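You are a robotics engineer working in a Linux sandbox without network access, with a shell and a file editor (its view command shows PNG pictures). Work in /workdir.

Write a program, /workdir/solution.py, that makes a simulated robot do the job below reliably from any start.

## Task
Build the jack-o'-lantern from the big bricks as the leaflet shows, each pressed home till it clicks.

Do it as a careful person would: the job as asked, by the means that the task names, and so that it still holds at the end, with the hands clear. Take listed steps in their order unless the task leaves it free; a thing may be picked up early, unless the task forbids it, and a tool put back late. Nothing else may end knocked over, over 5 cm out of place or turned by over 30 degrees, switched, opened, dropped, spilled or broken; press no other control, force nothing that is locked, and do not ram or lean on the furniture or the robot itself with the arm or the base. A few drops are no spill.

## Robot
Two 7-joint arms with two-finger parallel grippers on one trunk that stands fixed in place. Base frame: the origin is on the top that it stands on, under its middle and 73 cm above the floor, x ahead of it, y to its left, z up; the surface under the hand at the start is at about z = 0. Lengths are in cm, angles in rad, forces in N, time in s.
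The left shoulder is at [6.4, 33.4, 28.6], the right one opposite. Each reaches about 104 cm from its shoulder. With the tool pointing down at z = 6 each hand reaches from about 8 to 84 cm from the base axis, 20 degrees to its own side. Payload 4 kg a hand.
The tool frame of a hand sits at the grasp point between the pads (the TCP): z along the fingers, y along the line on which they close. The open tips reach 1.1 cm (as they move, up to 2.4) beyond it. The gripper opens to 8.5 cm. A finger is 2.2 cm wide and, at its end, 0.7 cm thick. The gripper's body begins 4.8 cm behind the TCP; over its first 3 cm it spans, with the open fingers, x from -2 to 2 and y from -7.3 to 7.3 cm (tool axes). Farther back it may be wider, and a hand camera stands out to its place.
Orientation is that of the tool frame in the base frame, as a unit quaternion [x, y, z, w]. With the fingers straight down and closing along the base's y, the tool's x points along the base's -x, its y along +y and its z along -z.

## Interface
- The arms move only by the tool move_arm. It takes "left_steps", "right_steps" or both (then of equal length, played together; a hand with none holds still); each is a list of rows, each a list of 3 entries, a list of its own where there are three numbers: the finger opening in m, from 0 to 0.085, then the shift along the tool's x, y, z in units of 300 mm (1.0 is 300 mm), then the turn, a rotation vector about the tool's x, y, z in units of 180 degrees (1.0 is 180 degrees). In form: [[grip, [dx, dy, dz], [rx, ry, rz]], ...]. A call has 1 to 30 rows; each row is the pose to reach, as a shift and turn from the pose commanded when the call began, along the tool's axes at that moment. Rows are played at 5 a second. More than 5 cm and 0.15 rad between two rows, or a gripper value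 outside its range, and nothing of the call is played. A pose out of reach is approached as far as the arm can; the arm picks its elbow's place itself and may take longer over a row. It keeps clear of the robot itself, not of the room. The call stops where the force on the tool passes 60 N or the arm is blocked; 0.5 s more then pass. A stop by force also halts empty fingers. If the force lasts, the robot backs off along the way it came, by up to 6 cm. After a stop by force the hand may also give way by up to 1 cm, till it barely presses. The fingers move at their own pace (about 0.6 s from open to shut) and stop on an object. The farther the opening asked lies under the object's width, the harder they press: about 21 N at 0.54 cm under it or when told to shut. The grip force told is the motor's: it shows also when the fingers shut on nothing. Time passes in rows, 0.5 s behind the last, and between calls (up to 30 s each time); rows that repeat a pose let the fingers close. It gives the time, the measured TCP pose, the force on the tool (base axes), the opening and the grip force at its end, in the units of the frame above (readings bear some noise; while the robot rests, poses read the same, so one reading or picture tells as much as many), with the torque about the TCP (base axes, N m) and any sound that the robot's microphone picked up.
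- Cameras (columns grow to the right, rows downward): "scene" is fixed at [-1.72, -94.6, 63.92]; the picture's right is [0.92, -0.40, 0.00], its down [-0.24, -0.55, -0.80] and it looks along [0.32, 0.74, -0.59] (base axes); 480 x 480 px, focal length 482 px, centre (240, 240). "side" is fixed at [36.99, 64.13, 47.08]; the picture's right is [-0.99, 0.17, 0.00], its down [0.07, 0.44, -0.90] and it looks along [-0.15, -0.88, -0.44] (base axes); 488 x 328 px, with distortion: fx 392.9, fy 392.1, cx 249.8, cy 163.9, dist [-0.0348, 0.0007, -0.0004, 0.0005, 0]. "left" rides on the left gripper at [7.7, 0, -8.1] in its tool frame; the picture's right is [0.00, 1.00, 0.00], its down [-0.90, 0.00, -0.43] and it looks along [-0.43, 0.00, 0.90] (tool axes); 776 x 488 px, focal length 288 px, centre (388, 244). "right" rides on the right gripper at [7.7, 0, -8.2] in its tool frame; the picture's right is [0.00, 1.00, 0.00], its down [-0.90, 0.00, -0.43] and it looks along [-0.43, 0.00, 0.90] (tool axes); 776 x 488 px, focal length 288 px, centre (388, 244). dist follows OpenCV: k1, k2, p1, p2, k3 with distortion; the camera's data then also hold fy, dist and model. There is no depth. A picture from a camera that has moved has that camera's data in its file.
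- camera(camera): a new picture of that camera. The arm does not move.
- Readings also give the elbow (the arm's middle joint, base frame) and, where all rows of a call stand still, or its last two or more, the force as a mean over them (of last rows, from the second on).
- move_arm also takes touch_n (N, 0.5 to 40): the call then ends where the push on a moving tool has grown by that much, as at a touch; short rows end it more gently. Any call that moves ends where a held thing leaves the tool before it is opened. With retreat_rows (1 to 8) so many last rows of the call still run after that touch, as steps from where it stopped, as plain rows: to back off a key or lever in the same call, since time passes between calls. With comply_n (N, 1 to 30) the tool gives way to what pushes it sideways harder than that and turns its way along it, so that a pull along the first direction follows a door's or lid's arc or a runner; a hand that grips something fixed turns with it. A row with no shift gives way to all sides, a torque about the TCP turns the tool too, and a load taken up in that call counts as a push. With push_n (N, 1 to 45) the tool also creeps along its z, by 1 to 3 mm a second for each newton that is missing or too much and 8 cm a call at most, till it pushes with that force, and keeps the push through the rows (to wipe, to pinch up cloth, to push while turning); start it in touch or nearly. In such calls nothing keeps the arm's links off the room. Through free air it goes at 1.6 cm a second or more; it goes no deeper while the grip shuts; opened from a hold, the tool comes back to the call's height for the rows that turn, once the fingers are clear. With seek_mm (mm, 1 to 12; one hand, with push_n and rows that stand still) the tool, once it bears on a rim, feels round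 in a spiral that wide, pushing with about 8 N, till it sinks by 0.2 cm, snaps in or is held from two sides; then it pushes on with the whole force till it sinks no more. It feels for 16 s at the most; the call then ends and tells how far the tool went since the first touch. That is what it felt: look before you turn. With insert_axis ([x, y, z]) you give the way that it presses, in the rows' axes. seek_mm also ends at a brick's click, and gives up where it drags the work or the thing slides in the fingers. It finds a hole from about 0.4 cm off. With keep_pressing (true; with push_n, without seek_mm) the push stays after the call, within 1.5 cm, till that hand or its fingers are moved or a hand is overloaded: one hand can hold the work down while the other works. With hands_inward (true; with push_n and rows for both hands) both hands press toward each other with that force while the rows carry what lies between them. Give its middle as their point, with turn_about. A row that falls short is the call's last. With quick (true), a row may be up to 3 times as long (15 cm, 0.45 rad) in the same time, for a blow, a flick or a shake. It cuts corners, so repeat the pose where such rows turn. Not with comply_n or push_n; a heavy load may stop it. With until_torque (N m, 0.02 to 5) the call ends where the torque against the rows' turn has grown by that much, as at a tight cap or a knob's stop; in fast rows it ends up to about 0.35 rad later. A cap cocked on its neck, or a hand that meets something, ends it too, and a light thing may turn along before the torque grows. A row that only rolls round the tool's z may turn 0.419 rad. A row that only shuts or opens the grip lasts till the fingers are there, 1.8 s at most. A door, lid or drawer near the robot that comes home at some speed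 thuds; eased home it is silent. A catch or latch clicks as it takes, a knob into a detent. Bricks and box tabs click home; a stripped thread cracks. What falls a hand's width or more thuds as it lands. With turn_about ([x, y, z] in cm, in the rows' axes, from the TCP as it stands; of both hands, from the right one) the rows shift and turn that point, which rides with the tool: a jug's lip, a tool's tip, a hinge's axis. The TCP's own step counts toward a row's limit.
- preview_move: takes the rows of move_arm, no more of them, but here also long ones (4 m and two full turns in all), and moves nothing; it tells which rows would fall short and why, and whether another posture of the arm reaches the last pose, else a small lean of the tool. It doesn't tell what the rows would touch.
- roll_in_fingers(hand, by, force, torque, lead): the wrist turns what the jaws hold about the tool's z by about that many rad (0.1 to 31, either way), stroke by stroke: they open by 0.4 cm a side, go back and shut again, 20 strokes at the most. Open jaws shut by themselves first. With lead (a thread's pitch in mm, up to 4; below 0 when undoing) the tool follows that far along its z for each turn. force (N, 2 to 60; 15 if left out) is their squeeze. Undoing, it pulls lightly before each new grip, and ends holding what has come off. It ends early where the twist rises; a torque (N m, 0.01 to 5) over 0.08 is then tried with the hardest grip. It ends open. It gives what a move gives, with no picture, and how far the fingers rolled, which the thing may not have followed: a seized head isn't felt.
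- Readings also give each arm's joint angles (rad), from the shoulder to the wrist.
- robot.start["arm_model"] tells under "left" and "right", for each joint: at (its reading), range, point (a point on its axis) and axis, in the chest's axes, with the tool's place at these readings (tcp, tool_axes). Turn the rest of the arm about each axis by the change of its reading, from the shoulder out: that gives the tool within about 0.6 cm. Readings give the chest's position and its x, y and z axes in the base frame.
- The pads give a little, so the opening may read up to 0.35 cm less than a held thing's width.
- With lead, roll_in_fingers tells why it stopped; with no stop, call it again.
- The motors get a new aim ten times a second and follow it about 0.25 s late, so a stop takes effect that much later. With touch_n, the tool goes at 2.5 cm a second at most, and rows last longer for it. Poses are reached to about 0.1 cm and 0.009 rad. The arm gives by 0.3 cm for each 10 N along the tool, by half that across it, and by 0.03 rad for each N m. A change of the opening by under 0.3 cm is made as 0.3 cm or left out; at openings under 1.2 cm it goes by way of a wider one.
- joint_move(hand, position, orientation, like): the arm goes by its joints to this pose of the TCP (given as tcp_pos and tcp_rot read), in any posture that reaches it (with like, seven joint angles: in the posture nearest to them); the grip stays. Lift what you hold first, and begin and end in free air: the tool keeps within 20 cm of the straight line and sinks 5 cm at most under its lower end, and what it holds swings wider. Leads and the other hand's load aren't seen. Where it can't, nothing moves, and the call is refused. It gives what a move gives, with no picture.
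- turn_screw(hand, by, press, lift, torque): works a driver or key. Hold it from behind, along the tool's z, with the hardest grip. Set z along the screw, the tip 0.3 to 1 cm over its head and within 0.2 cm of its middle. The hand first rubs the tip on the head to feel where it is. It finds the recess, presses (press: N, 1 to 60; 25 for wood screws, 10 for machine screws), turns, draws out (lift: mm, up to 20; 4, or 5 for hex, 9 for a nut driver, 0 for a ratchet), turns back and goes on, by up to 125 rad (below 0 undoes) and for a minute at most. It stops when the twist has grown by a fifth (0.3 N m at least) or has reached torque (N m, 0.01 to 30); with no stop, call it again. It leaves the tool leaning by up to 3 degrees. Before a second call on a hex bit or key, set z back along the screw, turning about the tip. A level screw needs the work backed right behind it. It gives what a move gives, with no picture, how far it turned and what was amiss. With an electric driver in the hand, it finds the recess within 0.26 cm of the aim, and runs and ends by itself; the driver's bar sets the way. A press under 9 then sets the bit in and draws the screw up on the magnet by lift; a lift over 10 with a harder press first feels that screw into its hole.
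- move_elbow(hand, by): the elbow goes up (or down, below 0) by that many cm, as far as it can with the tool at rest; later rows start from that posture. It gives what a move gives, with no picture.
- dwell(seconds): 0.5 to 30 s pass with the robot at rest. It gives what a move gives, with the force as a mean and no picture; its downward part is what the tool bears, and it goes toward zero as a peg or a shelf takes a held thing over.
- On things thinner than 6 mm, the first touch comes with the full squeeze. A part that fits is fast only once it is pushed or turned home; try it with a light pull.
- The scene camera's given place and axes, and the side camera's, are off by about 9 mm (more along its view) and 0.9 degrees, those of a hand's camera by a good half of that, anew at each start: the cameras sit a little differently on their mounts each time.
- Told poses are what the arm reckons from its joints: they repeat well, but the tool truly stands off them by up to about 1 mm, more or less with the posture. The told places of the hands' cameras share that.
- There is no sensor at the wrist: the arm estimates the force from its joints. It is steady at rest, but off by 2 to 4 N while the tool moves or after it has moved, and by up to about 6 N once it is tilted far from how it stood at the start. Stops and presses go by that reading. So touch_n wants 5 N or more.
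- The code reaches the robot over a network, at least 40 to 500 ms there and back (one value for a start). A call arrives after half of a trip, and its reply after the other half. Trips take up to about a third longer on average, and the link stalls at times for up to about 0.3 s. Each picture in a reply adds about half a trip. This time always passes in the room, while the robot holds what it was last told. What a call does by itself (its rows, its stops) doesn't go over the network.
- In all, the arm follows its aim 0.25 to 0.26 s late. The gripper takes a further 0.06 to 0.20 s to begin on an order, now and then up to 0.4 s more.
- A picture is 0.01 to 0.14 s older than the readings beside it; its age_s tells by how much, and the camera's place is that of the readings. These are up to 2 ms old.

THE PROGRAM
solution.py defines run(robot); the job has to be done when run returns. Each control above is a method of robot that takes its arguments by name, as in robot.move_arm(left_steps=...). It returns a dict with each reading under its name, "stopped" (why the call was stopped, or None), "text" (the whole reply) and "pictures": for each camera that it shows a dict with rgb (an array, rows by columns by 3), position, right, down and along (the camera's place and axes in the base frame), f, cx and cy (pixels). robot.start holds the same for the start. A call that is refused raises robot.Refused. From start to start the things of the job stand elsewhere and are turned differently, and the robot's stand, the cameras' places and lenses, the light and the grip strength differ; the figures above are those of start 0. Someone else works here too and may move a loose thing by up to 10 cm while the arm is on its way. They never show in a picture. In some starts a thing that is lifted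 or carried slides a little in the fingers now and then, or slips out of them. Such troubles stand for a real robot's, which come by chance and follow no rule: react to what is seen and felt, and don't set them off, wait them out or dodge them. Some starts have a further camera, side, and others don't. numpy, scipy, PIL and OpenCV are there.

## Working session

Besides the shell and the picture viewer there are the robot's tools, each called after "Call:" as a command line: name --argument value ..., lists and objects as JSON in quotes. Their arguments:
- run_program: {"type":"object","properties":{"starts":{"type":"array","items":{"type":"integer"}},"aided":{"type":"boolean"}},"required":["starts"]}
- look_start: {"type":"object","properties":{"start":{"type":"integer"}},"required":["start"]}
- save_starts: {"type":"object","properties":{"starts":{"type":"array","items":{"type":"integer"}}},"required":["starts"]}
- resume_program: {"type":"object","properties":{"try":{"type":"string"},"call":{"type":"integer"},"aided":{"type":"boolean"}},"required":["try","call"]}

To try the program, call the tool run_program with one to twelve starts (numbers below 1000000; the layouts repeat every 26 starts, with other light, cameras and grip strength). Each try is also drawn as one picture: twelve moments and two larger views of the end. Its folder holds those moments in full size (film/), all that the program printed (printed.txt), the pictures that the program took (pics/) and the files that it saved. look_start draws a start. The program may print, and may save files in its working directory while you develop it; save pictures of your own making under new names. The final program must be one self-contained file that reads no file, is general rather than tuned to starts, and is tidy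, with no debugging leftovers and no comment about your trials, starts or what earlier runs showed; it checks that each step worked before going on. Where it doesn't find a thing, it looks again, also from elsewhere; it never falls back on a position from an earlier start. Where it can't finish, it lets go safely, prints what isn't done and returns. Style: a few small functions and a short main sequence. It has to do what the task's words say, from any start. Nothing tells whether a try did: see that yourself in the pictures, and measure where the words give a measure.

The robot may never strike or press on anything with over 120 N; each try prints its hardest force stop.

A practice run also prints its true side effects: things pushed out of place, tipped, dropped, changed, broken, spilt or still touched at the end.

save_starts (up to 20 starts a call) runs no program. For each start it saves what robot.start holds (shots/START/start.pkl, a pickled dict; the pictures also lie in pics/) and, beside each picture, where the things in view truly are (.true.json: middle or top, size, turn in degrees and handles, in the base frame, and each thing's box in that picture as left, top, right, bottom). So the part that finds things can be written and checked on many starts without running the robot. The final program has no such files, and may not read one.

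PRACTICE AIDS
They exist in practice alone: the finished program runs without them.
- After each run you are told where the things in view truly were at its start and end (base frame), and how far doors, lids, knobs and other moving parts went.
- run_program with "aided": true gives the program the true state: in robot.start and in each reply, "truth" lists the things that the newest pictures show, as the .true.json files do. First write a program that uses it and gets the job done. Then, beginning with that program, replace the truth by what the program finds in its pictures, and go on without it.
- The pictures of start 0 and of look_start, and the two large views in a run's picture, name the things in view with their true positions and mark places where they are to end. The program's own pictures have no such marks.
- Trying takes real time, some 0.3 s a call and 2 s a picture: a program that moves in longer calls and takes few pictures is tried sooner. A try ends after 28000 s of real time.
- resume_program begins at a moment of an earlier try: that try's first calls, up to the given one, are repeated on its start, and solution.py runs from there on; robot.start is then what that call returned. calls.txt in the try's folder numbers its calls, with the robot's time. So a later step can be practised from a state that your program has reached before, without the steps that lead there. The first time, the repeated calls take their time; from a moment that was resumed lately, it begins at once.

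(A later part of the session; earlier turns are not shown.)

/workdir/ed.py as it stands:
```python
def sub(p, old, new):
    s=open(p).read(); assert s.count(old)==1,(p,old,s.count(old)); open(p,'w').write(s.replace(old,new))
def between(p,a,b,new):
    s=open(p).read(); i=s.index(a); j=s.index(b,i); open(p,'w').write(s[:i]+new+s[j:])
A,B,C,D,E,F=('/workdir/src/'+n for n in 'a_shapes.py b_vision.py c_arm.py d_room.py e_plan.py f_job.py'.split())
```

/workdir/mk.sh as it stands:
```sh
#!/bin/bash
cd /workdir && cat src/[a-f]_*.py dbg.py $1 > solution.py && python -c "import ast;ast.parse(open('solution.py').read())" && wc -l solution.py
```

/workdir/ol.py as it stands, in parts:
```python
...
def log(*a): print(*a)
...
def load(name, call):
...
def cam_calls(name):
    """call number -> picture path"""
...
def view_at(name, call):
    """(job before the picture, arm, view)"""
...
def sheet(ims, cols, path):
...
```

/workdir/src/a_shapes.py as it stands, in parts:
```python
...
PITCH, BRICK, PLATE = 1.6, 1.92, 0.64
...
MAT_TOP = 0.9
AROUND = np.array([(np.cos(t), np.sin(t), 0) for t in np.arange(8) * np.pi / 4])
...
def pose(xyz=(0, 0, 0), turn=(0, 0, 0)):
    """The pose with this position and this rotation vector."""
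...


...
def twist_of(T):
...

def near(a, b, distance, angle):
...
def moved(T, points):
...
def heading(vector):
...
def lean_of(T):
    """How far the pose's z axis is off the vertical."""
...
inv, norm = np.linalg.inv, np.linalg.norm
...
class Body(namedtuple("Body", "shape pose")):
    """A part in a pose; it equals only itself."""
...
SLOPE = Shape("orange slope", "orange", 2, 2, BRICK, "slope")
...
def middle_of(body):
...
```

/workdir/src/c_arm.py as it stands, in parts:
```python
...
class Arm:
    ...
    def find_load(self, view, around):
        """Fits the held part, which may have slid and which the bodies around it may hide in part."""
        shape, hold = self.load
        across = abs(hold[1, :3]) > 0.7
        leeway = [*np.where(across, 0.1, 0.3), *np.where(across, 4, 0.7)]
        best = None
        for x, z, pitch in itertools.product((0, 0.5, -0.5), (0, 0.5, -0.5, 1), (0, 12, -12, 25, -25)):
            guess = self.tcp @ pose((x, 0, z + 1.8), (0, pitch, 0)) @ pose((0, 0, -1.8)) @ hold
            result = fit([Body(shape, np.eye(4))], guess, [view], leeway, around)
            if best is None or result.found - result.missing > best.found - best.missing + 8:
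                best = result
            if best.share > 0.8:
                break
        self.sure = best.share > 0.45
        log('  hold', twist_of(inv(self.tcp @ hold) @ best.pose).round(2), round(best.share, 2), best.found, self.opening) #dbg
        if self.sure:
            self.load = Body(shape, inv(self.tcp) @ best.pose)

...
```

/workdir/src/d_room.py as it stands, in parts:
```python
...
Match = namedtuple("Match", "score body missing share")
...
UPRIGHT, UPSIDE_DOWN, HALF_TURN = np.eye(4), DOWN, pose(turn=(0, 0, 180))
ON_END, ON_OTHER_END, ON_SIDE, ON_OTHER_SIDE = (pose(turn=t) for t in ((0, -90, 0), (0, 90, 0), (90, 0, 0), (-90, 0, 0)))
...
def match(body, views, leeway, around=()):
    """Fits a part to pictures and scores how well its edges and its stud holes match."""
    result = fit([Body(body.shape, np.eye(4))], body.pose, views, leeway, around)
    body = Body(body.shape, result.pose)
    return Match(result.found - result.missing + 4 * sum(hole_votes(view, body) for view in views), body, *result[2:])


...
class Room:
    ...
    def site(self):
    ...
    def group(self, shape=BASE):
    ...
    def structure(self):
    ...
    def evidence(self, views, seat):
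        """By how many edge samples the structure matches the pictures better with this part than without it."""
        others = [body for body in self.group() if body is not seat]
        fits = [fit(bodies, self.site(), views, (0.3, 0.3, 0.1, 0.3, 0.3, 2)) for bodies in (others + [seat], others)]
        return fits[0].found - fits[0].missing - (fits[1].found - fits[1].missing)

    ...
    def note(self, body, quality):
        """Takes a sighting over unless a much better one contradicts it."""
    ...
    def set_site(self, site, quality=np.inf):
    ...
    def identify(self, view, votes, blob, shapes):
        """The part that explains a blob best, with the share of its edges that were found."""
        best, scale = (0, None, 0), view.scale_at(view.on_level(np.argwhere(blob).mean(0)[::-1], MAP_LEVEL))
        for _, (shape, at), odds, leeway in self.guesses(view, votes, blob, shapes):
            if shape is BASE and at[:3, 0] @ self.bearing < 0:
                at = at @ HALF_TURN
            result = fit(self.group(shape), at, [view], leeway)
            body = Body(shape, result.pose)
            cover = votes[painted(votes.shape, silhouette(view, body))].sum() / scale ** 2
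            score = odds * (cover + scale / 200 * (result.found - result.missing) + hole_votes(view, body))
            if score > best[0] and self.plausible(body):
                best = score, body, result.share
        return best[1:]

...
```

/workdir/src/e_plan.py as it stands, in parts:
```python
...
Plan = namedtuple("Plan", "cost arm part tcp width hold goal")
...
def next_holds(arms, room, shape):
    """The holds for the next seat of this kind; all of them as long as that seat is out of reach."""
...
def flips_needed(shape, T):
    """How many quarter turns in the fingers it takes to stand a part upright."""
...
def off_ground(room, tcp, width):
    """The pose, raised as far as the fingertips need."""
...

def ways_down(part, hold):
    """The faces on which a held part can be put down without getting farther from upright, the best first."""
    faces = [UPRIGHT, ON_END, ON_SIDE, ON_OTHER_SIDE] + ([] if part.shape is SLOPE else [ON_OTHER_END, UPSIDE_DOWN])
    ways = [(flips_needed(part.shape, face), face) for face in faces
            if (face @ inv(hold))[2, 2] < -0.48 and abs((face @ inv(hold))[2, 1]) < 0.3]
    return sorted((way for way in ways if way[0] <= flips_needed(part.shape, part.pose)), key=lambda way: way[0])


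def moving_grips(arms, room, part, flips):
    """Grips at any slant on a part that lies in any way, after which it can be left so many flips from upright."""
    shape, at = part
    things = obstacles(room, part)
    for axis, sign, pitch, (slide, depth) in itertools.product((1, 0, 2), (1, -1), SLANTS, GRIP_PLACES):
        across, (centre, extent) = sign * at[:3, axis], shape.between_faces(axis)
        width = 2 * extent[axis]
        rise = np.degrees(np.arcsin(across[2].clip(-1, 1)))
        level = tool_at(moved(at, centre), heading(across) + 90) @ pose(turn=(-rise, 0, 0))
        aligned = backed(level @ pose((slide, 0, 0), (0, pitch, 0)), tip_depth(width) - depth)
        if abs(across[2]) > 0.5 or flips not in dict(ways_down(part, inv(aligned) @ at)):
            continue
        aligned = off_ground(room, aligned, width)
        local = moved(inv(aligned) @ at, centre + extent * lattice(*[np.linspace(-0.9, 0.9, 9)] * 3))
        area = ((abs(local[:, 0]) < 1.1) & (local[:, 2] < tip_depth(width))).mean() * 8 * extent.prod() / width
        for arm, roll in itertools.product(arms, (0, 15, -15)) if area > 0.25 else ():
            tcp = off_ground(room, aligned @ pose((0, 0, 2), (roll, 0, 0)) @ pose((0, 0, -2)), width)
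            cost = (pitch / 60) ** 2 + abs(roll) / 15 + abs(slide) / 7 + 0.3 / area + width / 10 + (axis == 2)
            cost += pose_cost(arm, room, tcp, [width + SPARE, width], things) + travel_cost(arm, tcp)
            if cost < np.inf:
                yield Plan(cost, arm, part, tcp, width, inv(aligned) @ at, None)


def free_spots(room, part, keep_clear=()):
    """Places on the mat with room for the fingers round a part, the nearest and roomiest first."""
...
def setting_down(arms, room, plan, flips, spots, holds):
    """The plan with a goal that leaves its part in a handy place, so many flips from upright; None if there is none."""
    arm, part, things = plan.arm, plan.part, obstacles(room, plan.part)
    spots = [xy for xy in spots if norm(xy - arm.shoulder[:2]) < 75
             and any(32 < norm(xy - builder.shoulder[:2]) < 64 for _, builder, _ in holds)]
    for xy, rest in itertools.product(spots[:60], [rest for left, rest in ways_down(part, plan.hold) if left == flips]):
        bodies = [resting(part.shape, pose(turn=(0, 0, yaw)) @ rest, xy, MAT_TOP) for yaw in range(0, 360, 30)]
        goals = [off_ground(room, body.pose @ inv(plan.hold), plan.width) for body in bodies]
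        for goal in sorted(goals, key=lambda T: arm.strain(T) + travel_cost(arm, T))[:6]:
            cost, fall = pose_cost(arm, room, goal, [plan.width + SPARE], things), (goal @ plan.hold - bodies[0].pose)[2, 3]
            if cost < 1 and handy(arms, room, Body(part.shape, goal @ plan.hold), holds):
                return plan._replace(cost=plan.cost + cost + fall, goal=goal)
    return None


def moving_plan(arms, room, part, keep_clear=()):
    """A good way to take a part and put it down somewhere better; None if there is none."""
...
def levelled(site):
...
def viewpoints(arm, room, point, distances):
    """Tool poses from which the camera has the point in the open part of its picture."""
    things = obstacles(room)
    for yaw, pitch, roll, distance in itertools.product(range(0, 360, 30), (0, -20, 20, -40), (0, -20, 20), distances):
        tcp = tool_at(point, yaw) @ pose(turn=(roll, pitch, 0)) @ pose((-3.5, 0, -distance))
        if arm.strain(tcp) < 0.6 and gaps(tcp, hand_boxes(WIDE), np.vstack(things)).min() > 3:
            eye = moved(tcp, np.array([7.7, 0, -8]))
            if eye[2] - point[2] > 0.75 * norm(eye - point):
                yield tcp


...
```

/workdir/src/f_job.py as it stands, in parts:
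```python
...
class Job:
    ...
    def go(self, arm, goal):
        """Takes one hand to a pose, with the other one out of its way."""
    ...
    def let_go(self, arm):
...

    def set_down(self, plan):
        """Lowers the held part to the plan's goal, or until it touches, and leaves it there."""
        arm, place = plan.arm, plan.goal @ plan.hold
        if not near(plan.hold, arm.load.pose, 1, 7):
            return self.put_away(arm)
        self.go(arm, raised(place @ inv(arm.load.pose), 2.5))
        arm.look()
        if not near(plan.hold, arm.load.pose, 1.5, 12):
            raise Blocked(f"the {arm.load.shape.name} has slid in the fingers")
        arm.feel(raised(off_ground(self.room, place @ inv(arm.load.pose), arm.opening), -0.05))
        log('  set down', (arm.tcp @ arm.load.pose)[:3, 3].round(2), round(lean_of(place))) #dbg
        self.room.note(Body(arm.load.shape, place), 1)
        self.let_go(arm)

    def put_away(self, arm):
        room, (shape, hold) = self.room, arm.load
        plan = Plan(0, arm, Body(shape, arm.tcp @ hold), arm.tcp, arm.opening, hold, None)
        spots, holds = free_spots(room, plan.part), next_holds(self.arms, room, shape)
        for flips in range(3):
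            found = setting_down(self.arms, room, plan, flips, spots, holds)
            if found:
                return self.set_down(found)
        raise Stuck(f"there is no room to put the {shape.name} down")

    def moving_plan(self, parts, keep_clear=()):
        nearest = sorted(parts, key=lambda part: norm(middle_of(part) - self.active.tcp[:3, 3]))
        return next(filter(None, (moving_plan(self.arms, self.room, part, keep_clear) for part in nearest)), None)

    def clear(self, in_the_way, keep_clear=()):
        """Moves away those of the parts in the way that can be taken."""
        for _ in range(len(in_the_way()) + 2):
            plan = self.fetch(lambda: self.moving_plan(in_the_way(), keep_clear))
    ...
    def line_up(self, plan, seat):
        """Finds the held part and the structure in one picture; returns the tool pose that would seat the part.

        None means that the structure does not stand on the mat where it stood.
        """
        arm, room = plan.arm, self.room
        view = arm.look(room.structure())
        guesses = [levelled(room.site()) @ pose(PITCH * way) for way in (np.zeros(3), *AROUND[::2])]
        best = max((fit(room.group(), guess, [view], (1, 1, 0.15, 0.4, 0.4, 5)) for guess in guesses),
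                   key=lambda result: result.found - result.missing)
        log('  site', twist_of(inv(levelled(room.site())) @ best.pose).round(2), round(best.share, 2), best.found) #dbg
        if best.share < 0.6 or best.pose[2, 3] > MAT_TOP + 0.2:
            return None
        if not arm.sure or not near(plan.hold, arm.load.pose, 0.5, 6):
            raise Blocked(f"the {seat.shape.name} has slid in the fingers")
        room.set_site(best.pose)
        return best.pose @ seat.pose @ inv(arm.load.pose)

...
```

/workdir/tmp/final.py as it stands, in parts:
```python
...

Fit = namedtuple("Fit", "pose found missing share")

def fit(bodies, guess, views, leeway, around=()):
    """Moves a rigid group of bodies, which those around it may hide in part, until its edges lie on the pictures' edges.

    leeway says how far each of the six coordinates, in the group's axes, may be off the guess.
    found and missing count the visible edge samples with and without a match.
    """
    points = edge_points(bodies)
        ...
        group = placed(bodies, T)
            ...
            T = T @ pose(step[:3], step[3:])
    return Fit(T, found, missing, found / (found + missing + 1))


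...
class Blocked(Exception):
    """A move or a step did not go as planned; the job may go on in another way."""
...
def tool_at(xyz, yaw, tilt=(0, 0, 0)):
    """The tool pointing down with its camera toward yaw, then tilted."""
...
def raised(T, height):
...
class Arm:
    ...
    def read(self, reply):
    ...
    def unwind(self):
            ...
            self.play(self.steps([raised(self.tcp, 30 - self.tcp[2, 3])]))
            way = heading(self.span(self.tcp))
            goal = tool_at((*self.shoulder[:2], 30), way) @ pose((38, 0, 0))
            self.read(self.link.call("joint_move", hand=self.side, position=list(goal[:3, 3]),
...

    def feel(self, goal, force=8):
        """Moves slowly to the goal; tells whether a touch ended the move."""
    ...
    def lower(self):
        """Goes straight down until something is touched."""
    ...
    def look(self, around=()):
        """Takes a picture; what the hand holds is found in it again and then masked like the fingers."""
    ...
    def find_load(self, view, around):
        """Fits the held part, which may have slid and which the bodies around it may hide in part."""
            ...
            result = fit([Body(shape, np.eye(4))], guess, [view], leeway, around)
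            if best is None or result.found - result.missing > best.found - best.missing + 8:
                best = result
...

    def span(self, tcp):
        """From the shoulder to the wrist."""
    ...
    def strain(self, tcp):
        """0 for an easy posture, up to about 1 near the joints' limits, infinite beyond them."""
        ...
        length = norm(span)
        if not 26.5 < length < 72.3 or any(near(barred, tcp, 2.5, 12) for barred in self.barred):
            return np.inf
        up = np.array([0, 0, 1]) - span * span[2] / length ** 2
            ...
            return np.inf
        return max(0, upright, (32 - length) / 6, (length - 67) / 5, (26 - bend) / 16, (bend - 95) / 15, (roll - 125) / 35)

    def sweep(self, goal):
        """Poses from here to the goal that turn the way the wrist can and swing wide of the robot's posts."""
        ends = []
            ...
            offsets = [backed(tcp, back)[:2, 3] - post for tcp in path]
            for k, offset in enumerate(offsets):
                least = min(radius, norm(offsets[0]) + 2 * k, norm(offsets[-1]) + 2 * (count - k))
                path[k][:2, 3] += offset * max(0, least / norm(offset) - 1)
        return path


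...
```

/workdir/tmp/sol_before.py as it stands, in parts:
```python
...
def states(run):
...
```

```bash
cd /workdir; cat > tmp/a1.py <<'E'
from ol import *
import ol
ims=[]
for call in (64,67):
    job, arm, view = view_at('044_start1114', call)
    room=job.room
    arm.find_load(view, room.structure()); view.blockers.append((arm.load.shape.planes, arm.tcp @ arm.load.pose))
    for way in (np.zeros(3), *AROUND[::2]):
        r=fit(room.group(), levelled(room.site()) @ pose(PITCH*way), [view], (1,1,.15,.4,.4,5))
        print(call, way.round(), r.found, r.missing, twist_of(inv(levelled(room.site()))@r.pose).round(2))
    ims.append(view.raw)
sheet(ims,2,'/workdir/tmp/v.png')
E
PYTHONPATH=/workdir python tmp/a1.py
```

```text
Traceback (most recent call last):
  File "/workdir/tmp/a1.py", line 1, in <module>
    from ol import *
  File "/workdir/ol.py", line 4, in <module>
    exec(open('/workdir/solution.py').read())
    ~~~~^^^^^^^^^^^^^^^^^^^^^^^^^^^^^^^^^^^^^
  File "<string>", line 9, in <module>
ModuleNotFoundError: No module named 'cv2'
```

```bash
cd /workdir; echo $PYTHONPATH; which python; PYTHONPATH=/workdir:$PYTHONPATH python tmp/a1.py
```

```text
/bin/python
  hold [ 0.05 -0.05 -0.02  0.09 -0.35  0.04] 0.91 105 3.16
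64 [0. 0. 0.] 435 13 [-0.09  0.03 -0.03 -0.12  0.17 -0.04]
64 [1. 0. 0.] 402 14 [ 1.51  0.03 -0.03 -0.11  0.11 -0.05]
64 [0. 1. 0.] 77 376 [-0.14  1.94  0.13 -0.03 -0.11 -0.17]
64 [-1.  0.  0.] 342 50 [-1.68  0.04 -0.02 -0.11  0.08 -0.04]
64 [-0. -1.  0.] 63 387 [-0.11 -1.89  0.03 -0.03  0.01 -0.  ]
  hold [ 0.04 -0.02  0.03  0.03  0.    0.06] 0.94 107 3.16
67 [0. 0. 0.] 355 28 [ 0.03 -0.01 -0.02 -0.13  0.15 -0.02]
67 [1. 0. 0.] 340 12 [ 1.63 -0.01 -0.03 -0.13  0.15 -0.03]
67 [0. 1. 0.] 50 334 [ 0.06  1.94 -0.03  0.    0.26  0.07]
67 [-1.  0.  0.] 311 96 [-1.56 -0.   -0.01 -0.11  0.15 -0.03]
67 [-0. -1.  0.] 35 355 [ 0.16 -1.98 -0.14 -0.01 -0.15  0.01]
```

View /workdir/tmp/v.png

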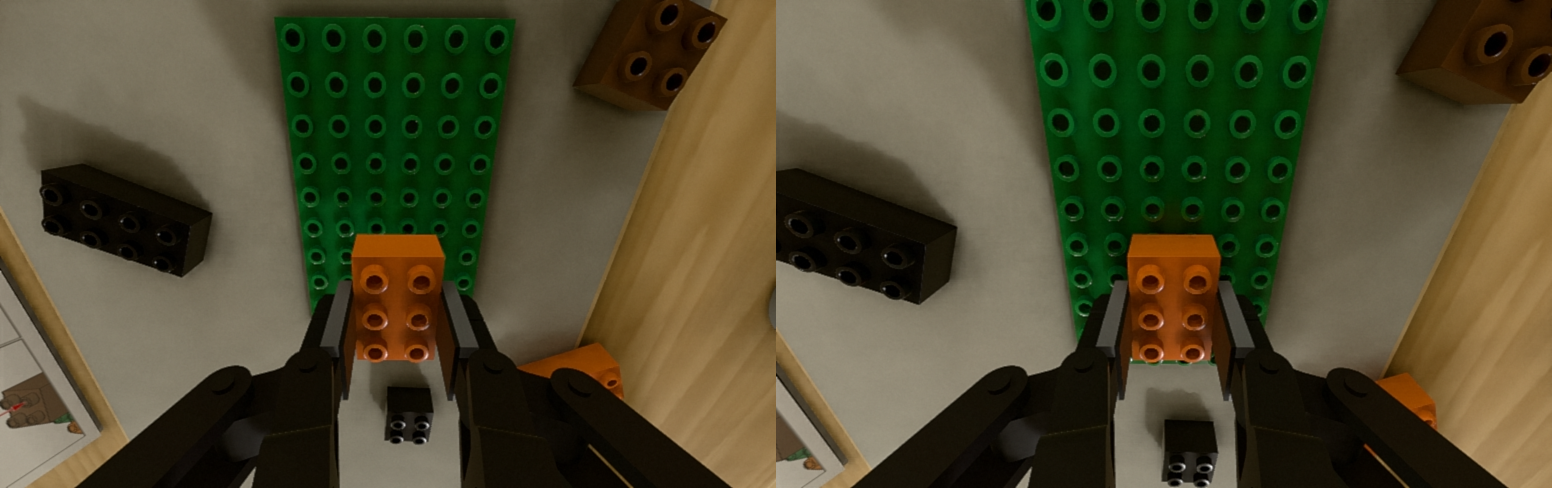

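```bash
cd /workdir; cat > tmp/a2.py <<'E'
import sys
from ol import *
import ol, re
ol.log=lambda *a:None
for run in sys.argv[1:]:
    run=os.path.basename(run)
    if not os.path.exists(f'/workdir/runs/{run}/states.pkl'): continue
    L=open(f'/workdir/runs/{run}/log.txt').read().split('\n')
    n=0; calls=[]
    for l in L:
        if 'BUILT' in l: n+=1
        if n>=3: break
        m=re.match(r'\[(\d+)\]   site',l)
        if m: calls.append(int(m.group(1)))
    out=[]
    for call in calls:
        try: job, arm, view = view_at(run, call)
        except Exception as e: continue
        room=job.room
        if not arm.load: continue
        arm.find_load(view, room.structure()); view.blockers.append((arm.load.shape.planes, arm.tcp @ arm.load.pose))
        R=[fit(room.group(), levelled(room.site()) @ pose((x*PITCH,0,0)), [view], (1,1,.15,.4,.4,5)) for x in (0,1,-1)]
        s=[r.found-r.missing for r in R]
        out.append(f'{len(room.built)}:{R[0].share:.2f}({s[1]-s[0]},{s[2]-s[0]})')
    print(run,' '.join(out),flush=True)
E
(python tmp/a2.py runs/035* runs/037* runs/044* > tmp/o1.txt 2>&1 &); python tmp/a2.py runs/039* runs/040* runs/031* > tmp/o2.txt 2>&1; sleep 20; cat tmp/o1.txt tmp/o2.txt
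```

```text
035_start138 0:0.91(-391,-123) 0:0.88(-183,-116) 1:0.94(-494,-243) 1:0.89(-154,-177) 2:0.99(-163,-466) 2:0.97(-189,-260) 2:0.94(-530,-578)
035_start149 
035_start150 0:0.98(-87,-120) 0:0.97(-72,-170) 1:0.90(-199,-264) 1:0.89(-161,-152) 2:0.97(-188,-216) 2:0.96(-190,-419) 2:0.94(-195,-532)
035_start151 0:0.97(-79,-117) 0:0.94(-34,-160) 1:0.91(-199,-283) 1:0.88(-181,-224) 2:0.97(-190,-216) 2:0.95(-186,-509) 2:0.97(-203,-541)
035_start152 0:0.97(-82,-121) 0:0.97(-52,-179) 1:0.98(-209,-182) 1:0.95(-235,-147) 1:0.93(-222,-126) 1:0.93(-233,-139) 1:0.93(-228,-140) 1:0.94(-233,-151) 2:0.97(-190,-199) 2:0.95(-262,-202) 2:0.95(-539,-201) 2:0.94(-546,-195)
035_start153 0:0.98(-68,-121) 0:0.94(-30,-170) 1:0.93(-181,-256) 1:0.90(-192,-266) 1:0.34(-130,-34) 2:0.97(-201,-218) 2:0.95(-198,-268) 2:0.79(-545,-391)
035_start154 0:0.97(-32,-110) 0:0.92(-5,-123) 1:0.91(-186,-251) 1:0.83(-146,-216) 2:0.98(-198,-197) 2:0.94(-194,-257) 2:0.94(-197,-526)
035_start155 0:0.95(-82,-121) 0:0.92(-36,-163) 1:0.89(-472,-233) 1:0.90(-165,-167) 2:0.94(-177,-200) 2:0.94(-197,-274) 2:0.93(-207,-551)
035_start168 0:0.98(-30,-124) 0:0.93(-3,-131) 1:0.89(-149,-516) 1:0.87(-156,-234) 1:0.76(-300,-435) 2:0.97(-165,-181) 2:0.96(-201,-516) 2:0.97(-197,-266) 2:0.96(-202,-274) 2:0.93(-183,-594)
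037_start1014 0:0.98(-52,-125) 0:0.94(-37,-169) 1:0.91(-174,-258) 1:0.85(-149,-171) 2:0.97(-170,-199) 2:0.95(-189,-248) 2:0.95(-198,-515)
037_start1016 0:0.89(-428,-144) 0:0.86(-310,-105) 0:0.88(-404,-121) 1:0.92(-159,-471) 1:0.86(-151,-225) 2:0.99(-191,-172) 2:0.96(-268,-201) 2:0.94(-284,-196)
037_start1020 0:0.99(-118,-124) 0:0.97(-62,-162) 1:0.97(-571,-708) 1:0.95(-627,-143) 1:0.94(-760,-714)
037_start1023 0:0.97(-53,-125) 0:0.95(-29,-169) 1:0.90(-186,-484) 1:0.80(-124,-206) 1:0.84(-518,-539) 2:0.99(-183,-223) 2:0.95(-197,-278)
037_start1033 
037_start1038 0:0.98(-123,-572) 0:0.94(-54,-173) 1:0.88(-173,-469) 1:0.85(-167,-175) 1:0.49(-206,-215) 2:0.99(-200,-216) 2:0.90(-167,-483) 2:0.95(-196,-519)
044_start1100 0:0.99(-110,-123) 0:0.98(-123,-162) 1:0.88(-146,-237) 1:0.91(-200,-249) 2:0.99(-216,-552) 2:0.97(-198,-496) 2:0.96(-189,-580)
044_start1105 
044_start1106 
044_start1108 0:0.98(-117,-116) 0:0.93(-90,-158) 1:0.90(-179,-247) 1:0.84(-166,-208) 1:0.47(-133,-189) 2:0.96(-165,-542) 2:0.92(-180,-514) 2:0.89(-167,-518)
044_start1112 
044_start1114 0:0.97(-34,-130) 0:0.92(1,-112) 1:0.91(-127,-35) 1:0.92(-180,-68) 2:0.90(-141,53) 2:0.84(-69,-149) 2:0.37(-57,-78)
044_start1116 0:0.97(-56,-126) 0:0.94(-43,-172) 1:0.91(-506,-267) 1:0.83(-128,-306) 1:0.88(-515,-439) 2:0.98(-197,-214) 2:0.94(-197,-255) 2:0.94(-214,-567)
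039_start1019 0:0.99(-126,-121) 0:0.96(-78,-174) 1:0.92(-180,-430) 1:0.95(-194,-361) 2:0.99(-194,-499) 2:0.97(-203,-501) 2:0.96(-211,-535)
039_start1022 0:0.96(-452,-139) 0:0.93(-315,-126) 1:0.89(-150,-244) 1:0.86(-163,-172) 2:0.99(-183,-212) 2:0.96(-188,-269) 2:0.94(-195,-477)
039_start1027 0:0.99(-38,-123) 0:0.96(-50,-174) 1:0.89(-176,-285) 1:0.88(-205,-177) 1:0.94(-202,-456) 2:0.98(-542,-180) 2:0.96(-495,-206) 2:0.94(-499,-195)
039_start1034 0:0.99(-50,-122) 0:0.94(-1,-126) 1:0.87(-145,-226) 1:0.88(-181,-229) 2:0.99(-192,-547) 2:0.95(-206,-262) 2:0.96(-538,-565)
039_start1046 0:0.99(-34,-124) 0:0.96(-11,-117) 1:0.93(-189,-425) 1:0.89(-148,-349) 2:0.99(-168,-468) 2:0.98(-188,-261) 2:0.33(280,-75)
039_start1059 0:0.95(-206,-160) 0:0.91(-107,-89) 1:0.89(-176,-275) 1:0.89(-214,-253) 2:0.96(-186,-554) 2:0.95(-194,-505) 2:0.93(-187,-487)
039_start1064 0:0.98(2,-89) 0:0.30(392,469) 1:0.92(-210,-498) 1:0.88(-159,-339) 2:0.97(-176,-202) 2:0.94(-178,-254) 2:0.92(-582,-552)
040_start1040 0:0.96(-78,-119) 0:0.95(-50,-173) 1:0.93(-522,-266) 1:0.89(-173,-256) 2:0.98(-518,-541) 2:0.96(-201,-521) 2:0.94(-193,-597)
040_start1041 0:0.98(-40,-123) 0:0.95(-35,-157) 1:0.91(-172,-254) 1:0.84(-168,-231) 2:0.98(-190,-208) 2:0.96(-202,-259) 2:0.93(-192,-609)
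040_start1043 0:0.97(-81,-117) 0:0.95(-55,-169) 1:0.92(-192,-262) 1:0.89(-135,-156) 2:0.97(-179,-209) 2:0.96(-205,-265) 2:0.95(-222,-563)
040_start1047 0:0.98(-116,-117) 0:0.94(-123,-157) 1:0.96(-216,-789) 1:0.95(-240,-172) 2:0.96(-191,-191) 2:0.96(-263,-205) 2:0.96(-574,-194)
040_start1050 0:0.93(-213,-152) 0:0.94(-216,-169) 1:0.98(-205,-158) 1:0.94(-158,-112) 2:0.98(-184,-203) 2:0.97(-205,-287) 2:0.97(-229,-507)
040_start1052 0:0.98(-28,-120) 0:0.94(-4,-142) 1:0.91(-156,-428) 1:0.91(-173,-247) 2:0.96(-173,-196) 2:0.96(-192,-265) 2:0.93(-179,-531)
040_start1055 0:0.85(-192,-128) 0:0.87(-199,-140) 1:0.92(-128,-252) 1:0.86(-141,-196) 2:0.99(-203,-218) 2:0.96(-180,-243) 2:0.95(-189,-496)
031_start139 0:0.98(-32,-130) 0:0.94(-4,-145) 1:0.88(-162,-252) 1:0.79(-134,-332) 2:0.97(-177,-215) 2:0.94(-197,-266) 2:0.93(-198,-522)
031_start140 0:0.85(-181,-127) 0:0.88(-184,-142) 1:0.95(-199,-160) 1:0.93(-234,-143) 2:0.98(-190,-565) 2:0.98(-207,-282) 2:0.96(-195,-557)
031_start141 0:0.90(-193,-126) 0:0.87(-250,-140) 1:0.89(-140,-225) 1:0.86(-175,-194) 2:0.99(-194,-221) 2:0.96(-199,-278) 2:0.97(-207,-260) 2:0.96(-205,-564)
031_start142 0:0.98(-116,-122) 0:0.95(-95,-171) 1:0.99(-220,-150) 1:0.94(-178,-96) 2:0.98(-213,-193) 2:0.95(-249,-193) 2:0.96(-253,-192) 2:0.95(-551,-555)
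031_start145 0:0.98(-35,-125) 0:0.96(-23,-137) 1:0.88(-133,-239) 1:0.87(-189,-223) 1:0.34(-161,-51) 2:0.98(-197,-216) 2:0.97(-200,-276) 2:0.92(-205,-276)
031_start146 0:0.97(-68,-121) 0:0.95(-41,-171) 1:0.89(-169,-270) 1:0.89(-185,-262) 2:0.97(-191,-213) 2:0.95(-201,-246) 2:0.93(-194,-532)
031_start147 0:0.99(-53,-125) 0:0.94(-32,-155) 0:0.96(-48,-168) 1:0.93(-189,-268) 1:0.87(-181,-202) 1:0.91(-176,-224) 2:0.97(-180,-513) 2:0.97(-209,-277) 2:0.95(-213,-591)
031_start148 0:0.97(-82,-120) 0:0.94(-53,-170) 0:0.93(-23,-166) 0:0.93(-18,-161) 1:0.89(-155,-255) 1:0.86(-199,-234) 2:0.96(-165,-209) 2:0.94(-190,-507) 2:0.94(-185,-500)
```

```bash
cd /workdir; cat > tmp/p.py <<'E'
from ed import *
sub(B,'Fit = namedtuple("Fit", "pose found missing share")','Fit = namedtuple("Fit", "pose score missing share")')
sub(B,'''    found and missing count the visible edge samples with and without a match.
''','''    The score counts the visible edge samples that found a match, less the missing ones.
''')
sub(B,'return Fit(T, found, missing, found / (found + missing + 1))','return Fit(T, found - missing, missing, found / (found + missing + 1))')
sub(C,'result.found - result.missing > best.found - best.missing + 8','result.score > best.score + 8')
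sub(C,'round(best.share, 2), best.found,','round(best.share, 2), best.score,')
sub(D,'Match(result.found - result.missing + 4 *','Match(result.score + 4 *')
sub(D,'return fits[0].found - fits[0].missing - (fits[1].found - fits[1].missing)','return fits[0].score - fits[1].score')
sub(D,'scale / 200 * (result.found - result.missing)','scale / 200 * result.score')
between(F,'        view = arm.look(room.structure())\n','        if not arm.sure','''        view, site = arm.look(room.structure()), levelled(room.site())
        found, *shifted = (fit(room.group(), site @ pose((shift, 0, 0)), [view], (1, 1, 0.15, 0.4, 0.4, 5))
                           for shift in (0, PITCH, -PITCH))
        log('  site', twist_of(inv(site) @ found.pose).round(2), round(found.share, 2), found.score, [other.score for other in shifted]) #dbg
        a_stud_off = norm(found.pose[:2, 3] - site[:2, 3]) > PITCH / 2 or any(other.score > found.score + 20 for other in shifted)
        if a_stud_off or found.share < 0.6 or found.pose[2, 3] > MAT_TOP + 0.2:
            return None
''')
sub(F,'''        room.set_site(best.pose)
        return best.pose @ seat.pose''','''        room.set_site(found.pose)
        return found.pose @ seat.pose''')
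E
python tmp/p.py; grep -n 'found\b' src/*.py | grep -v '"' | head -20; ./mk.sh
cat > tmp/a3.py <<'E'
from ol import *
import ol
run='044_start1105'
print(cam_calls(run).keys())
ims=[]
for call in (57,62):
    job, arm, view = view_at(run, call)
    ims.append(view.raw)
job=load(run,62); arm=job.active=job.arms[0]; room=job.room
shape,hold=arm.load
print(twist_of(hold).round(2), twist_of(arm.tcp).round(1), room.mat)
part=Body(shape, arm.tcp@hold)
print(lean_of(part.pose), [(f, (face@inv(hold))[2,1:3].round(2)) for f,face in ways_down(part,hold)])
for face in (UPRIGHT, ON_END, ON_SIDE, ON_OTHER_SIDE, ON_OTHER_END): print((face@inv(hold))[2,1:3].round(2))
sheet(ims,2,'/workdir/tmp/v.png')
E
python tmp/a3.py; cat runs/044_start1105/printed.txt | tail -5
```

```text
src/b_vision.py:89:    The score counts the visible edge samples that found a match, less the missing ones.
src/b_vision.py:103:            found = missing = 0
src/b_vision.py:115:                found, missing = found + matched.sum(), missing + (~matched).sum()
src/b_vision.py:118:    return Fit(T, found - missing, missing, found / (found + missing + 1))
src/f_job.py:175:            found = setting_down(self.arms, room, plan, flips, spots, holds)
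src/f_job.py:176:            if found:
src/f_job.py:177:                return self.set_down(found)
src/f_job.py:255:        found, *shifted = (fit(room.group(), site @ pose((shift, 0, 0)), [view], (1, 1, 0.15, 0.4, 0.4, 5))
src/f_job.py:257:        log('  site', twist_of(inv(site) @ found.pose).round(2), round(found.share, 2), found.score, [other.score for other in shifted]) #dbg
src/f_job.py:258:        a_stud_off = norm(found.pose[:2, 3] - site[:2, 3]) > PITCH / 2 or any(other.score > found.score + 20 for other in shifted)
src/f_job.py:259:        if a_stud_off or found.share < 0.6 or found.pose[2, 3] > MAT_TOP + 0.2:
src/f_job.py:263:        room.set_site(found.pose)
src/f_job.py:264:        return found.pose @ seat.pose @ inv(arm.load.pose)
1731 solution.py
dict_keys([9, 11, 13, 15, 17, 20, 22, 24, 26, 28, 30, 32, 34, 36, 38, 40, 45, 47, 49, 51, 53, 55, 57, 62])
[  1.01  -0.1    2.96 154.71  -0.07 -91.71] [  12.8    3.4    6.3 -173.2    3.4   46.4] [[ 13.1 -44.4]
 [ 46.9  47.4]]
31.29656615799471 []
[-0.   -0.48]
[-0.   -0.88]
[-1.  0.]
[ 1. -0.]
[0.   0.88]
Not done, as there is no room to put the brown 2x2 down. Still to be built: orange 2x3, orange 2x3, black 2x4, orange 2x2, orange 2x2, yellow 2x2, orange 2x3, orange 2x3, orange 2x2, black 2x2, black 2x2, orange 2x1, orange 2x1, orange 2x4, orange slope, orange slope, green 2x3 plate, brown 2x2, brown tile.
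```

View /workdir/tmp/v.png

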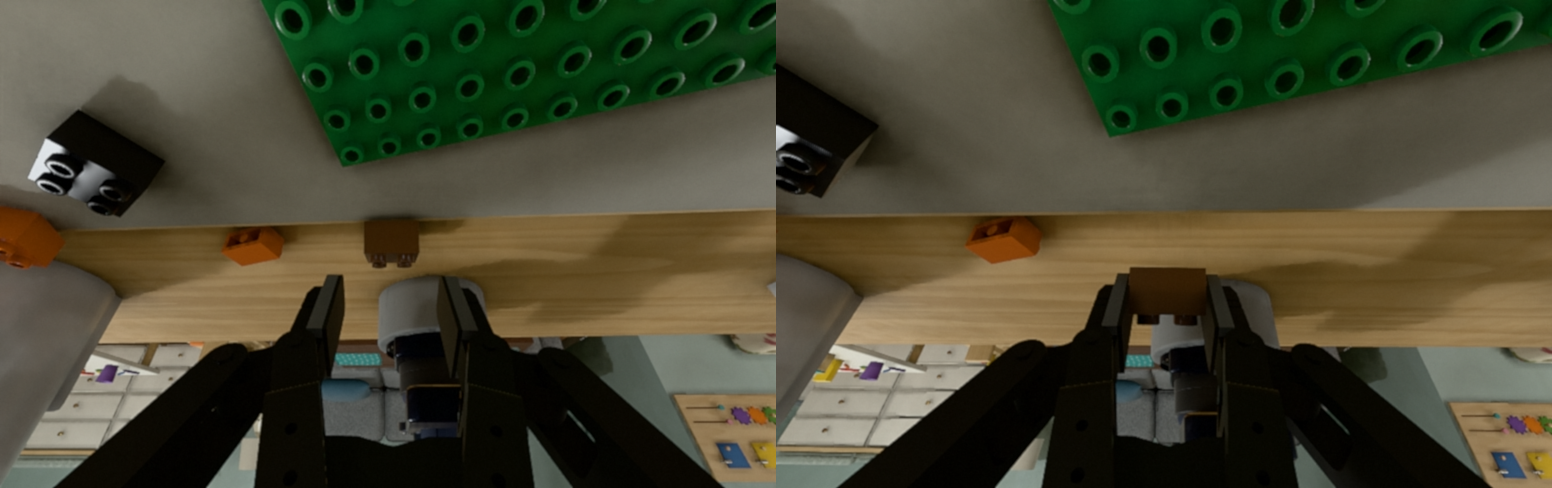

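```bash
cd /workdir; cat > tmp/p.py <<'E'
from ed import *
between(E,'def ways_down(','def moving_grips','''def ways_down(shape, hold, flips):
    """The faces on which a held part can be put down so that it lies so many flips from upright."""
    faces = [UPRIGHT, ON_END, ON_SIDE, ON_OTHER_SIDE] + ([] if shape is SLOPE else [ON_OTHER_END, UPSIDE_DOWN])
    return [face for face in faces if flips_needed(shape, face) == flips
            and (face @ inv(hold))[2, 2] < -0.48 and abs((face @ inv(hold))[2, 1]) < 0.3]


''')
sub(E,'flips not in dict(ways_down(part, inv(aligned) @ at))','not ways_down(shape, inv(aligned) @ at, flips)')
sub(E,'[rest for left, rest in ways_down(part, plan.hold) if left == flips]','ways_down(part.shape, plan.hold, flips)')
between(F,'    def set_down(self, plan):','    def moving_plan(self','''    def set_down(self, plan):
        """Lowers the held part to the plan's goal, or until it touches, and leaves it there."""
        arm, place = plan.arm, Body(plan.arm.load.shape, plan.goal @ plan.hold)
        if not near(plan.hold, arm.load.pose, 1, 15):
            return self.put_away(arm)
        self.go(arm, raised(plan.goal, 2.5))
        arm.look()
        if not near(plan.hold, arm.load.pose, 1.5, 22):
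            raise Blocked(f"the {place.shape.name} has slid in the fingers")
        goal = pose(middle_of(place) - moved(plan.goal, middle_of(arm.load))) @ plan.goal
        arm.feel(raised(off_ground(self.room, goal, arm.opening), -0.05))
        log('  set down', (arm.tcp @ arm.load.pose)[:3, 3].round(2), round(lean_of(place.pose))) #dbg
        self.room.note(place, 1)
        self.let_go(arm)

    def put_away(self, arm):
        """Puts the held part on a free spot: in a handy way if there is one, else just as it is held."""
        room, (shape, hold) = self.room, arm.load
        plan = Plan(0, arm, Body(shape, arm.tcp @ hold), arm.tcp, arm.opening, hold, None)
        spots, holds = free_spots(room, plan.part), next_holds(self.arms, room, shape)
        for flips in range(3):
            found = setting_down(self.arms, room, plan, flips, spots, holds)
            if found:
                return self.set_down(found)
        goals = (tool_at((*xy, 9), yaw) for xy in spots for yaw in range(0, 360, 90))
        self.go(arm, next((goal for goal in goals if arm.strain(goal) < 0.5), arm.tcp))
        arm.lower()
        self.let_go(arm)
        raise Blocked(f"the {shape.name} had to be put down as it was held")

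''')
E
python tmp/p.py; ./mk.sh
cat > tmp/a4.py <<'E'
from ol import *
import ol
job=Job(Fake)
print([a.shoulder for a in job.arms], job.arms[0].posts)
for d in sorted(glob.glob('/workdir/runs/0[34]*')):
    run=os.path.basename(d)
    if not os.path.exists(d+'/states.pkl'): continue
    try: S=states(run)
    except Exception: continue
    out=[]
    for n,st in S.items():
        for a,(m,g,l,tcp,op) in zip(job.arms,st['arms']):
            sp=a.span(tcp)
            if n>3 and (sp[0]<2 or tcp[0,3]<7) and st['next']=='camera': out.append(f"{n}{a.side[0]}{'L' if l else ''}:{tcp[0,3]:.0f},{tcp[1,3]*a.sign:.0f},{tcp[2,3]:.0f}/{sp[0]:.0f},{sp[1]*a.sign:.0f}")
    if out: print(run,len(out),' '.join(out[:9]))
E
python tmp/a4.py
```

```text
1736 solution.py
[array([ 6.36, 33.39, 28.58]), array([  6.06, -33.54,  28.58])] [array([0., 0.]), array([ 6., 33.]), array([  6., -33.])]
030_start131 3 49l:20,-18,18/-1,-48 446r:15,-14,9/0,-47 451rL:16,-14,7/2,-48
030_start132 2 30r:18,-7,20/2,-51 578r:4,-15,20/-16,-52
030_start134 1 364l:22,7,20/2,-23
030_start135 5 69l:14,-19,9/-2,-51 366r:14,-14,8/-3,-47 371rL:15,-14,6/-1,-48 477l:14,-19,9/-2,-51 482lL:16,-19,6/1,-52
030_start136 5 30r:18,-9,19/1,-52 195l:15,-17,9/1,-50 320rL:22,-9,20/2,-46 415r:14,-17,9/-2,-50 420rL:16,-17,6/0,-50
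030_start137 2 52l:18,-7,11/1,-50 65r:14,-12,18/-1,-51
031_start139 3 459l:15,-13,9/2,-46 461l:14,-12,9/-0,-46 466lL:16,-12,6/1,-46
031_start142 6 30r:17,-8,20/1,-51 460l:10,55,20/-11,26 462l:15,50,8/0,31 466l:9,61,17/-1,42 471l:15,51,8/2,33 511l:15,51,8/2,33
031_start145 2 66r:20,-12,20/-0,-49 409rL:20,-19,6/-13,-53
031_start146 2 421r:21,-4,8/0,-43 429rL:26,-5,5/-3,-51
031_start147 2 45l:19,-13,20/-1,-50 302lL:17,-10,19/2,-49
031_start148 2 50l:19,-17,17/-1,-47 241r:15,-11,9/0,-45
035_start138 2 399rL:21,-20,6/-10,-53 412rL:24,-20,6/-9,-53
035_start149 1 31r:15,-8,21/-2,-52
035_start150 1 46l:15,-17,15/-2,-50
035_start153 4 51l:17,-6,10/0,-50 431r:10,-18,9/-6,-52 436rL:12,-18,7/-5,-52 561l:16,-6,18/1,-45
035_start154 1 450l:-1,-17,20/-21,-47
035_start168 1 32r:17,-9,20/1,-52
037_start1014 1 49l:20,-18,17/0,-48
037_start1016 5 31r:18,-7,20/1,-51 174rL:26,-19,8/-7,-52 402r:16,-8,17/-1,-52 455r:16,-8,17/-1,-52 491r:17,-7,18/2,-45
037_start1023 2 593l:15,-12,9/0,-46 598lL:16,-12,6/1,-46
037_start1033 1 31r:15,-8,20/-2,-52
039_start1019 5 68l:14,-19,9/-2,-51 480r:14,-14,8/-2,-48 485rL:16,-14,6/-1,-48 583l:14,-19,9/-1,-52 588lL:16,-19,7/0,-51
039_start1022 1 216l:15,-14,11/-6,-51
039_start1027 10 31r:16,6,19/1,-23 52l:15,-7,18/-2,-51 82l:10,-10,20/-5,-49 241l:17,-5,12/2,-44 524r:7,-13,8/-16,-50 529rL:10,-13,6/-13,-50 532rL:15,-15,6/-18,-48 585l:11,48,8/0,33 590lL:12,45,7/1,30
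039_start1034 1 502l:16,-15,12/-1,-49
039_start1046 5 30r:18,-8,20/1,-52 198l:15,-17,9/1,-50 313r:14,-16,9/-2,-49 318rL:16,-16,6/-0,-49 569r:22,-9,20/1,-47
039_start1059 2 532l:19,-6,11/2,-50 543lL:26,-15,6/-7,-48
040_start1040 4 51l:21,-18,17/0,-47 433r:15,-8,9/2,-42 483rL:26,-1,8/-3,-48 496rL:26,-5,6/-3,-52
040_start1041 4 50l:21,-18,18/1,-48 227r:18,65,20/-3,35 371r:15,-14,9/0,-48 376rL:16,-14,6/1,-48
040_start1043 6 66r:13,58,17/-8,28 274rL:22,-11,6/-11,-44 418r:18,57,20/-2,27 426r:18,57,20/-2,27 432r:14,59,17/-2,36 564r:18,61,20/-2,32
040_start1047 4 52l:17,-6,11/0,-50 461l:16,-7,19/0,-46 581l:16,-8,19/0,-46 606l:16,-8,19/1,-46
040_start1050 1 453l:18,-8,17/1,-51
040_start1052 1 33r:17,-8,19/1,-52
040_start1055 2 36r:18,-7,19/2,-51 413rL:20,-20,6/-12,-53
044_start1100 2 349r:19,-24,9/-2,-49 354rL:22,-25,7/1,-51
044_start1105 1 52l:14,-8,18/-3,-52
044_start1106 7 28r:2,-16,18/-15,-50 53l:2,16,18/-15,-17 64l:-9,36,14/-30,6 72l:-16,28,20/-32,-16 81l:-24,28,20/-44,-10 83l:-13,26,20/-16,-22 91l:-23,19,17/-25,-29
044_start1108 3 431r:13,-8,8/-7,-52 436rL:16,-7,6/-4,-50 439rL:22,-7,6/-7,-54
044_start1114 1 116r:22,-10,20/2,-48
044_start1116 2 463l:15,-10,21/-0,-49 467l:10,-14,18/-6,-52
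```

```bash
cd /workdir; cat > tmp/p.py <<'E'
from ed import *
sub(C,'''            way = heading(self.span(self.tcp))
''','''            way = np.clip(heading(self.span(self.tcp)), -70, 70)
''')
sub(C,'''        if not 26.5 < length < 72.3 or any(near(barred, tcp, 2.5, 12) for barred in self.barred):
''','''        behind = (abs(heading(span)) - 92) / 30
        if not 26.5 < length < 72.3 or behind > 1 or any(near(barred, tcp, 2.5, 12) for barred in self.barred):
''')
sub(C,'''        return max(0, upright, (32 - length) / 6, (length - 67) / 5, (26 - bend) / 16, (bend - 95) / 15, (roll - 125) / 35)
''','''        return max(0, upright, behind, (32 - length) / 6, (length - 67) / 5, (26 - bend) / 16, (bend - 95) / 15,
                   (roll - 125) / 35)
''')
sub(C,'''turn the way the wrist can and swing wide of the robot's posts."""''','''turn the way the wrist can and swing round the front of the robot's posts."""''')
between(C,'''            for k, offset in enumerate(offsets):''','''        return path''','''            bearings = [heading(offset) for offset in offsets]
            if abs(np.diff(bearings)).max() > 180:
                bearings = np.linspace(bearings[0], bearings[-1], count + 1)
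            for k, (offset, bearing) in enumerate(zip(offsets, np.radians(bearings))):
                least = min(radius, norm(offsets[0]) + 2 * k, norm(offsets[-1]) + 2 * (count - k))
                path[k][:2, 3] += max(least, norm(offset)) * np.array([np.cos(bearing), np.sin(bearing)]) - offset
''')
sub(E,'''            if eye[2] - point[2] > 0.75 * norm(eye - point):''','''            if eye[2] - point[2] > 0.75 * norm(eye - point) and tcp[0, 3] > arm.shoulder[0] + 3:''')
E
python tmp/p.py; ./mk.sh
cat > tmp/a5.py <<'E'
from ol import *
import ol
run='044_start1112'
print(list(cam_calls(run).keys()))
ims=[view_at(run,c)[2].raw for c in list(cam_calls(run))[-4:]]
sheet(ims,2,'/workdir/tmp/v.png')
job=load(run,79); print(job.room.mat, twist_of(job.room.site()).round(1))
E
python tmp/a5.py; grep -h -A3 '\] drag \[' runs/04[04]*/log.txt runs/039*/log.txt | grep 'drag\|touch' | cut -c1-120; tail -n 12 runs/044_start1112/calls.txt
```

```text
1741 solution.py
[9, 11, 13, 15, 17, 20, 22, 24, 26, 28, 30, 32, 34, 36, 38, 40, 45, 47, 49, 51, 53, 55, 57, 62, 64, 74, 76, 79]
[[ 18.1 -49.4]
 [ 51.9  42.4]] [   9.5  -16.1   -0.1   -0.2    0.1 -100.6]
[54] drag [  6. -18.   0.] 1 right [ 22.7 -40.8   4.2] tilt 25 cost 1.0
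[59]   touch [ 22.76 -40.86   4.34] -0.4435805870149292
[60]   dragged [ 28.74 -58.87   4.16] 3.4924778230160705
[66] drag [8. 0. 0.] 1 left [21.5 -0.1  3.9] tilt 0 cost 0.0
[70]   touch [21.48 -0.13  4.18] 0.9007707668850364
[71]   dragged [27.63 -0.11  4.16] 0.8008900236512578
[54] drag [8. 0. 0.] 1 right [15.  14.8  4.3] tilt 0 cost 0.8
[67] drag [10.  0.  0.] 1 left [ 19.9 -12.8   4.1] tilt 0 cost 1.3
[67] drag [10.  0.  0.] 1 left [ 19.8 -12.8   4.1] tilt 0 cost 1.4
[70]   touch [ 19.86 -12.84   4.12] 1.8029952713614201
[71]   dragged [ 29.77 -12.93   4.14] 4.495980970176874
[54] drag [4. 0. 0.] 1 right [24.5  4.9  3.9] tilt 0 cost 0.0
[60]   touch [24.49  4.83  4.17] -1.101219513415348
[61]   dragged [28.53  4.96  4.11] 3.2974575329965385
[54] drag [4. 0. 0.] 1 right [21.4  4.3  3.9] tilt 0 cost 0.0
[59]   touch [21.47  4.35  4.24] -1.0
[60]   dragged [25.36  4.32  4.15] 5.3960433194509445
71 182.4 s move_arm
72 183.9 s move_arm
73 190.3 s move_arm
74 190.5 s camera
75 194.6 s move_arm
76 194.8 s camera
77 200.3 s move_arm
78 201.7 s move_arm
79 201.8 s camera
80 212.8 s move_arm
81 214.3 s move_arm
82 220.1 s move_arm
```

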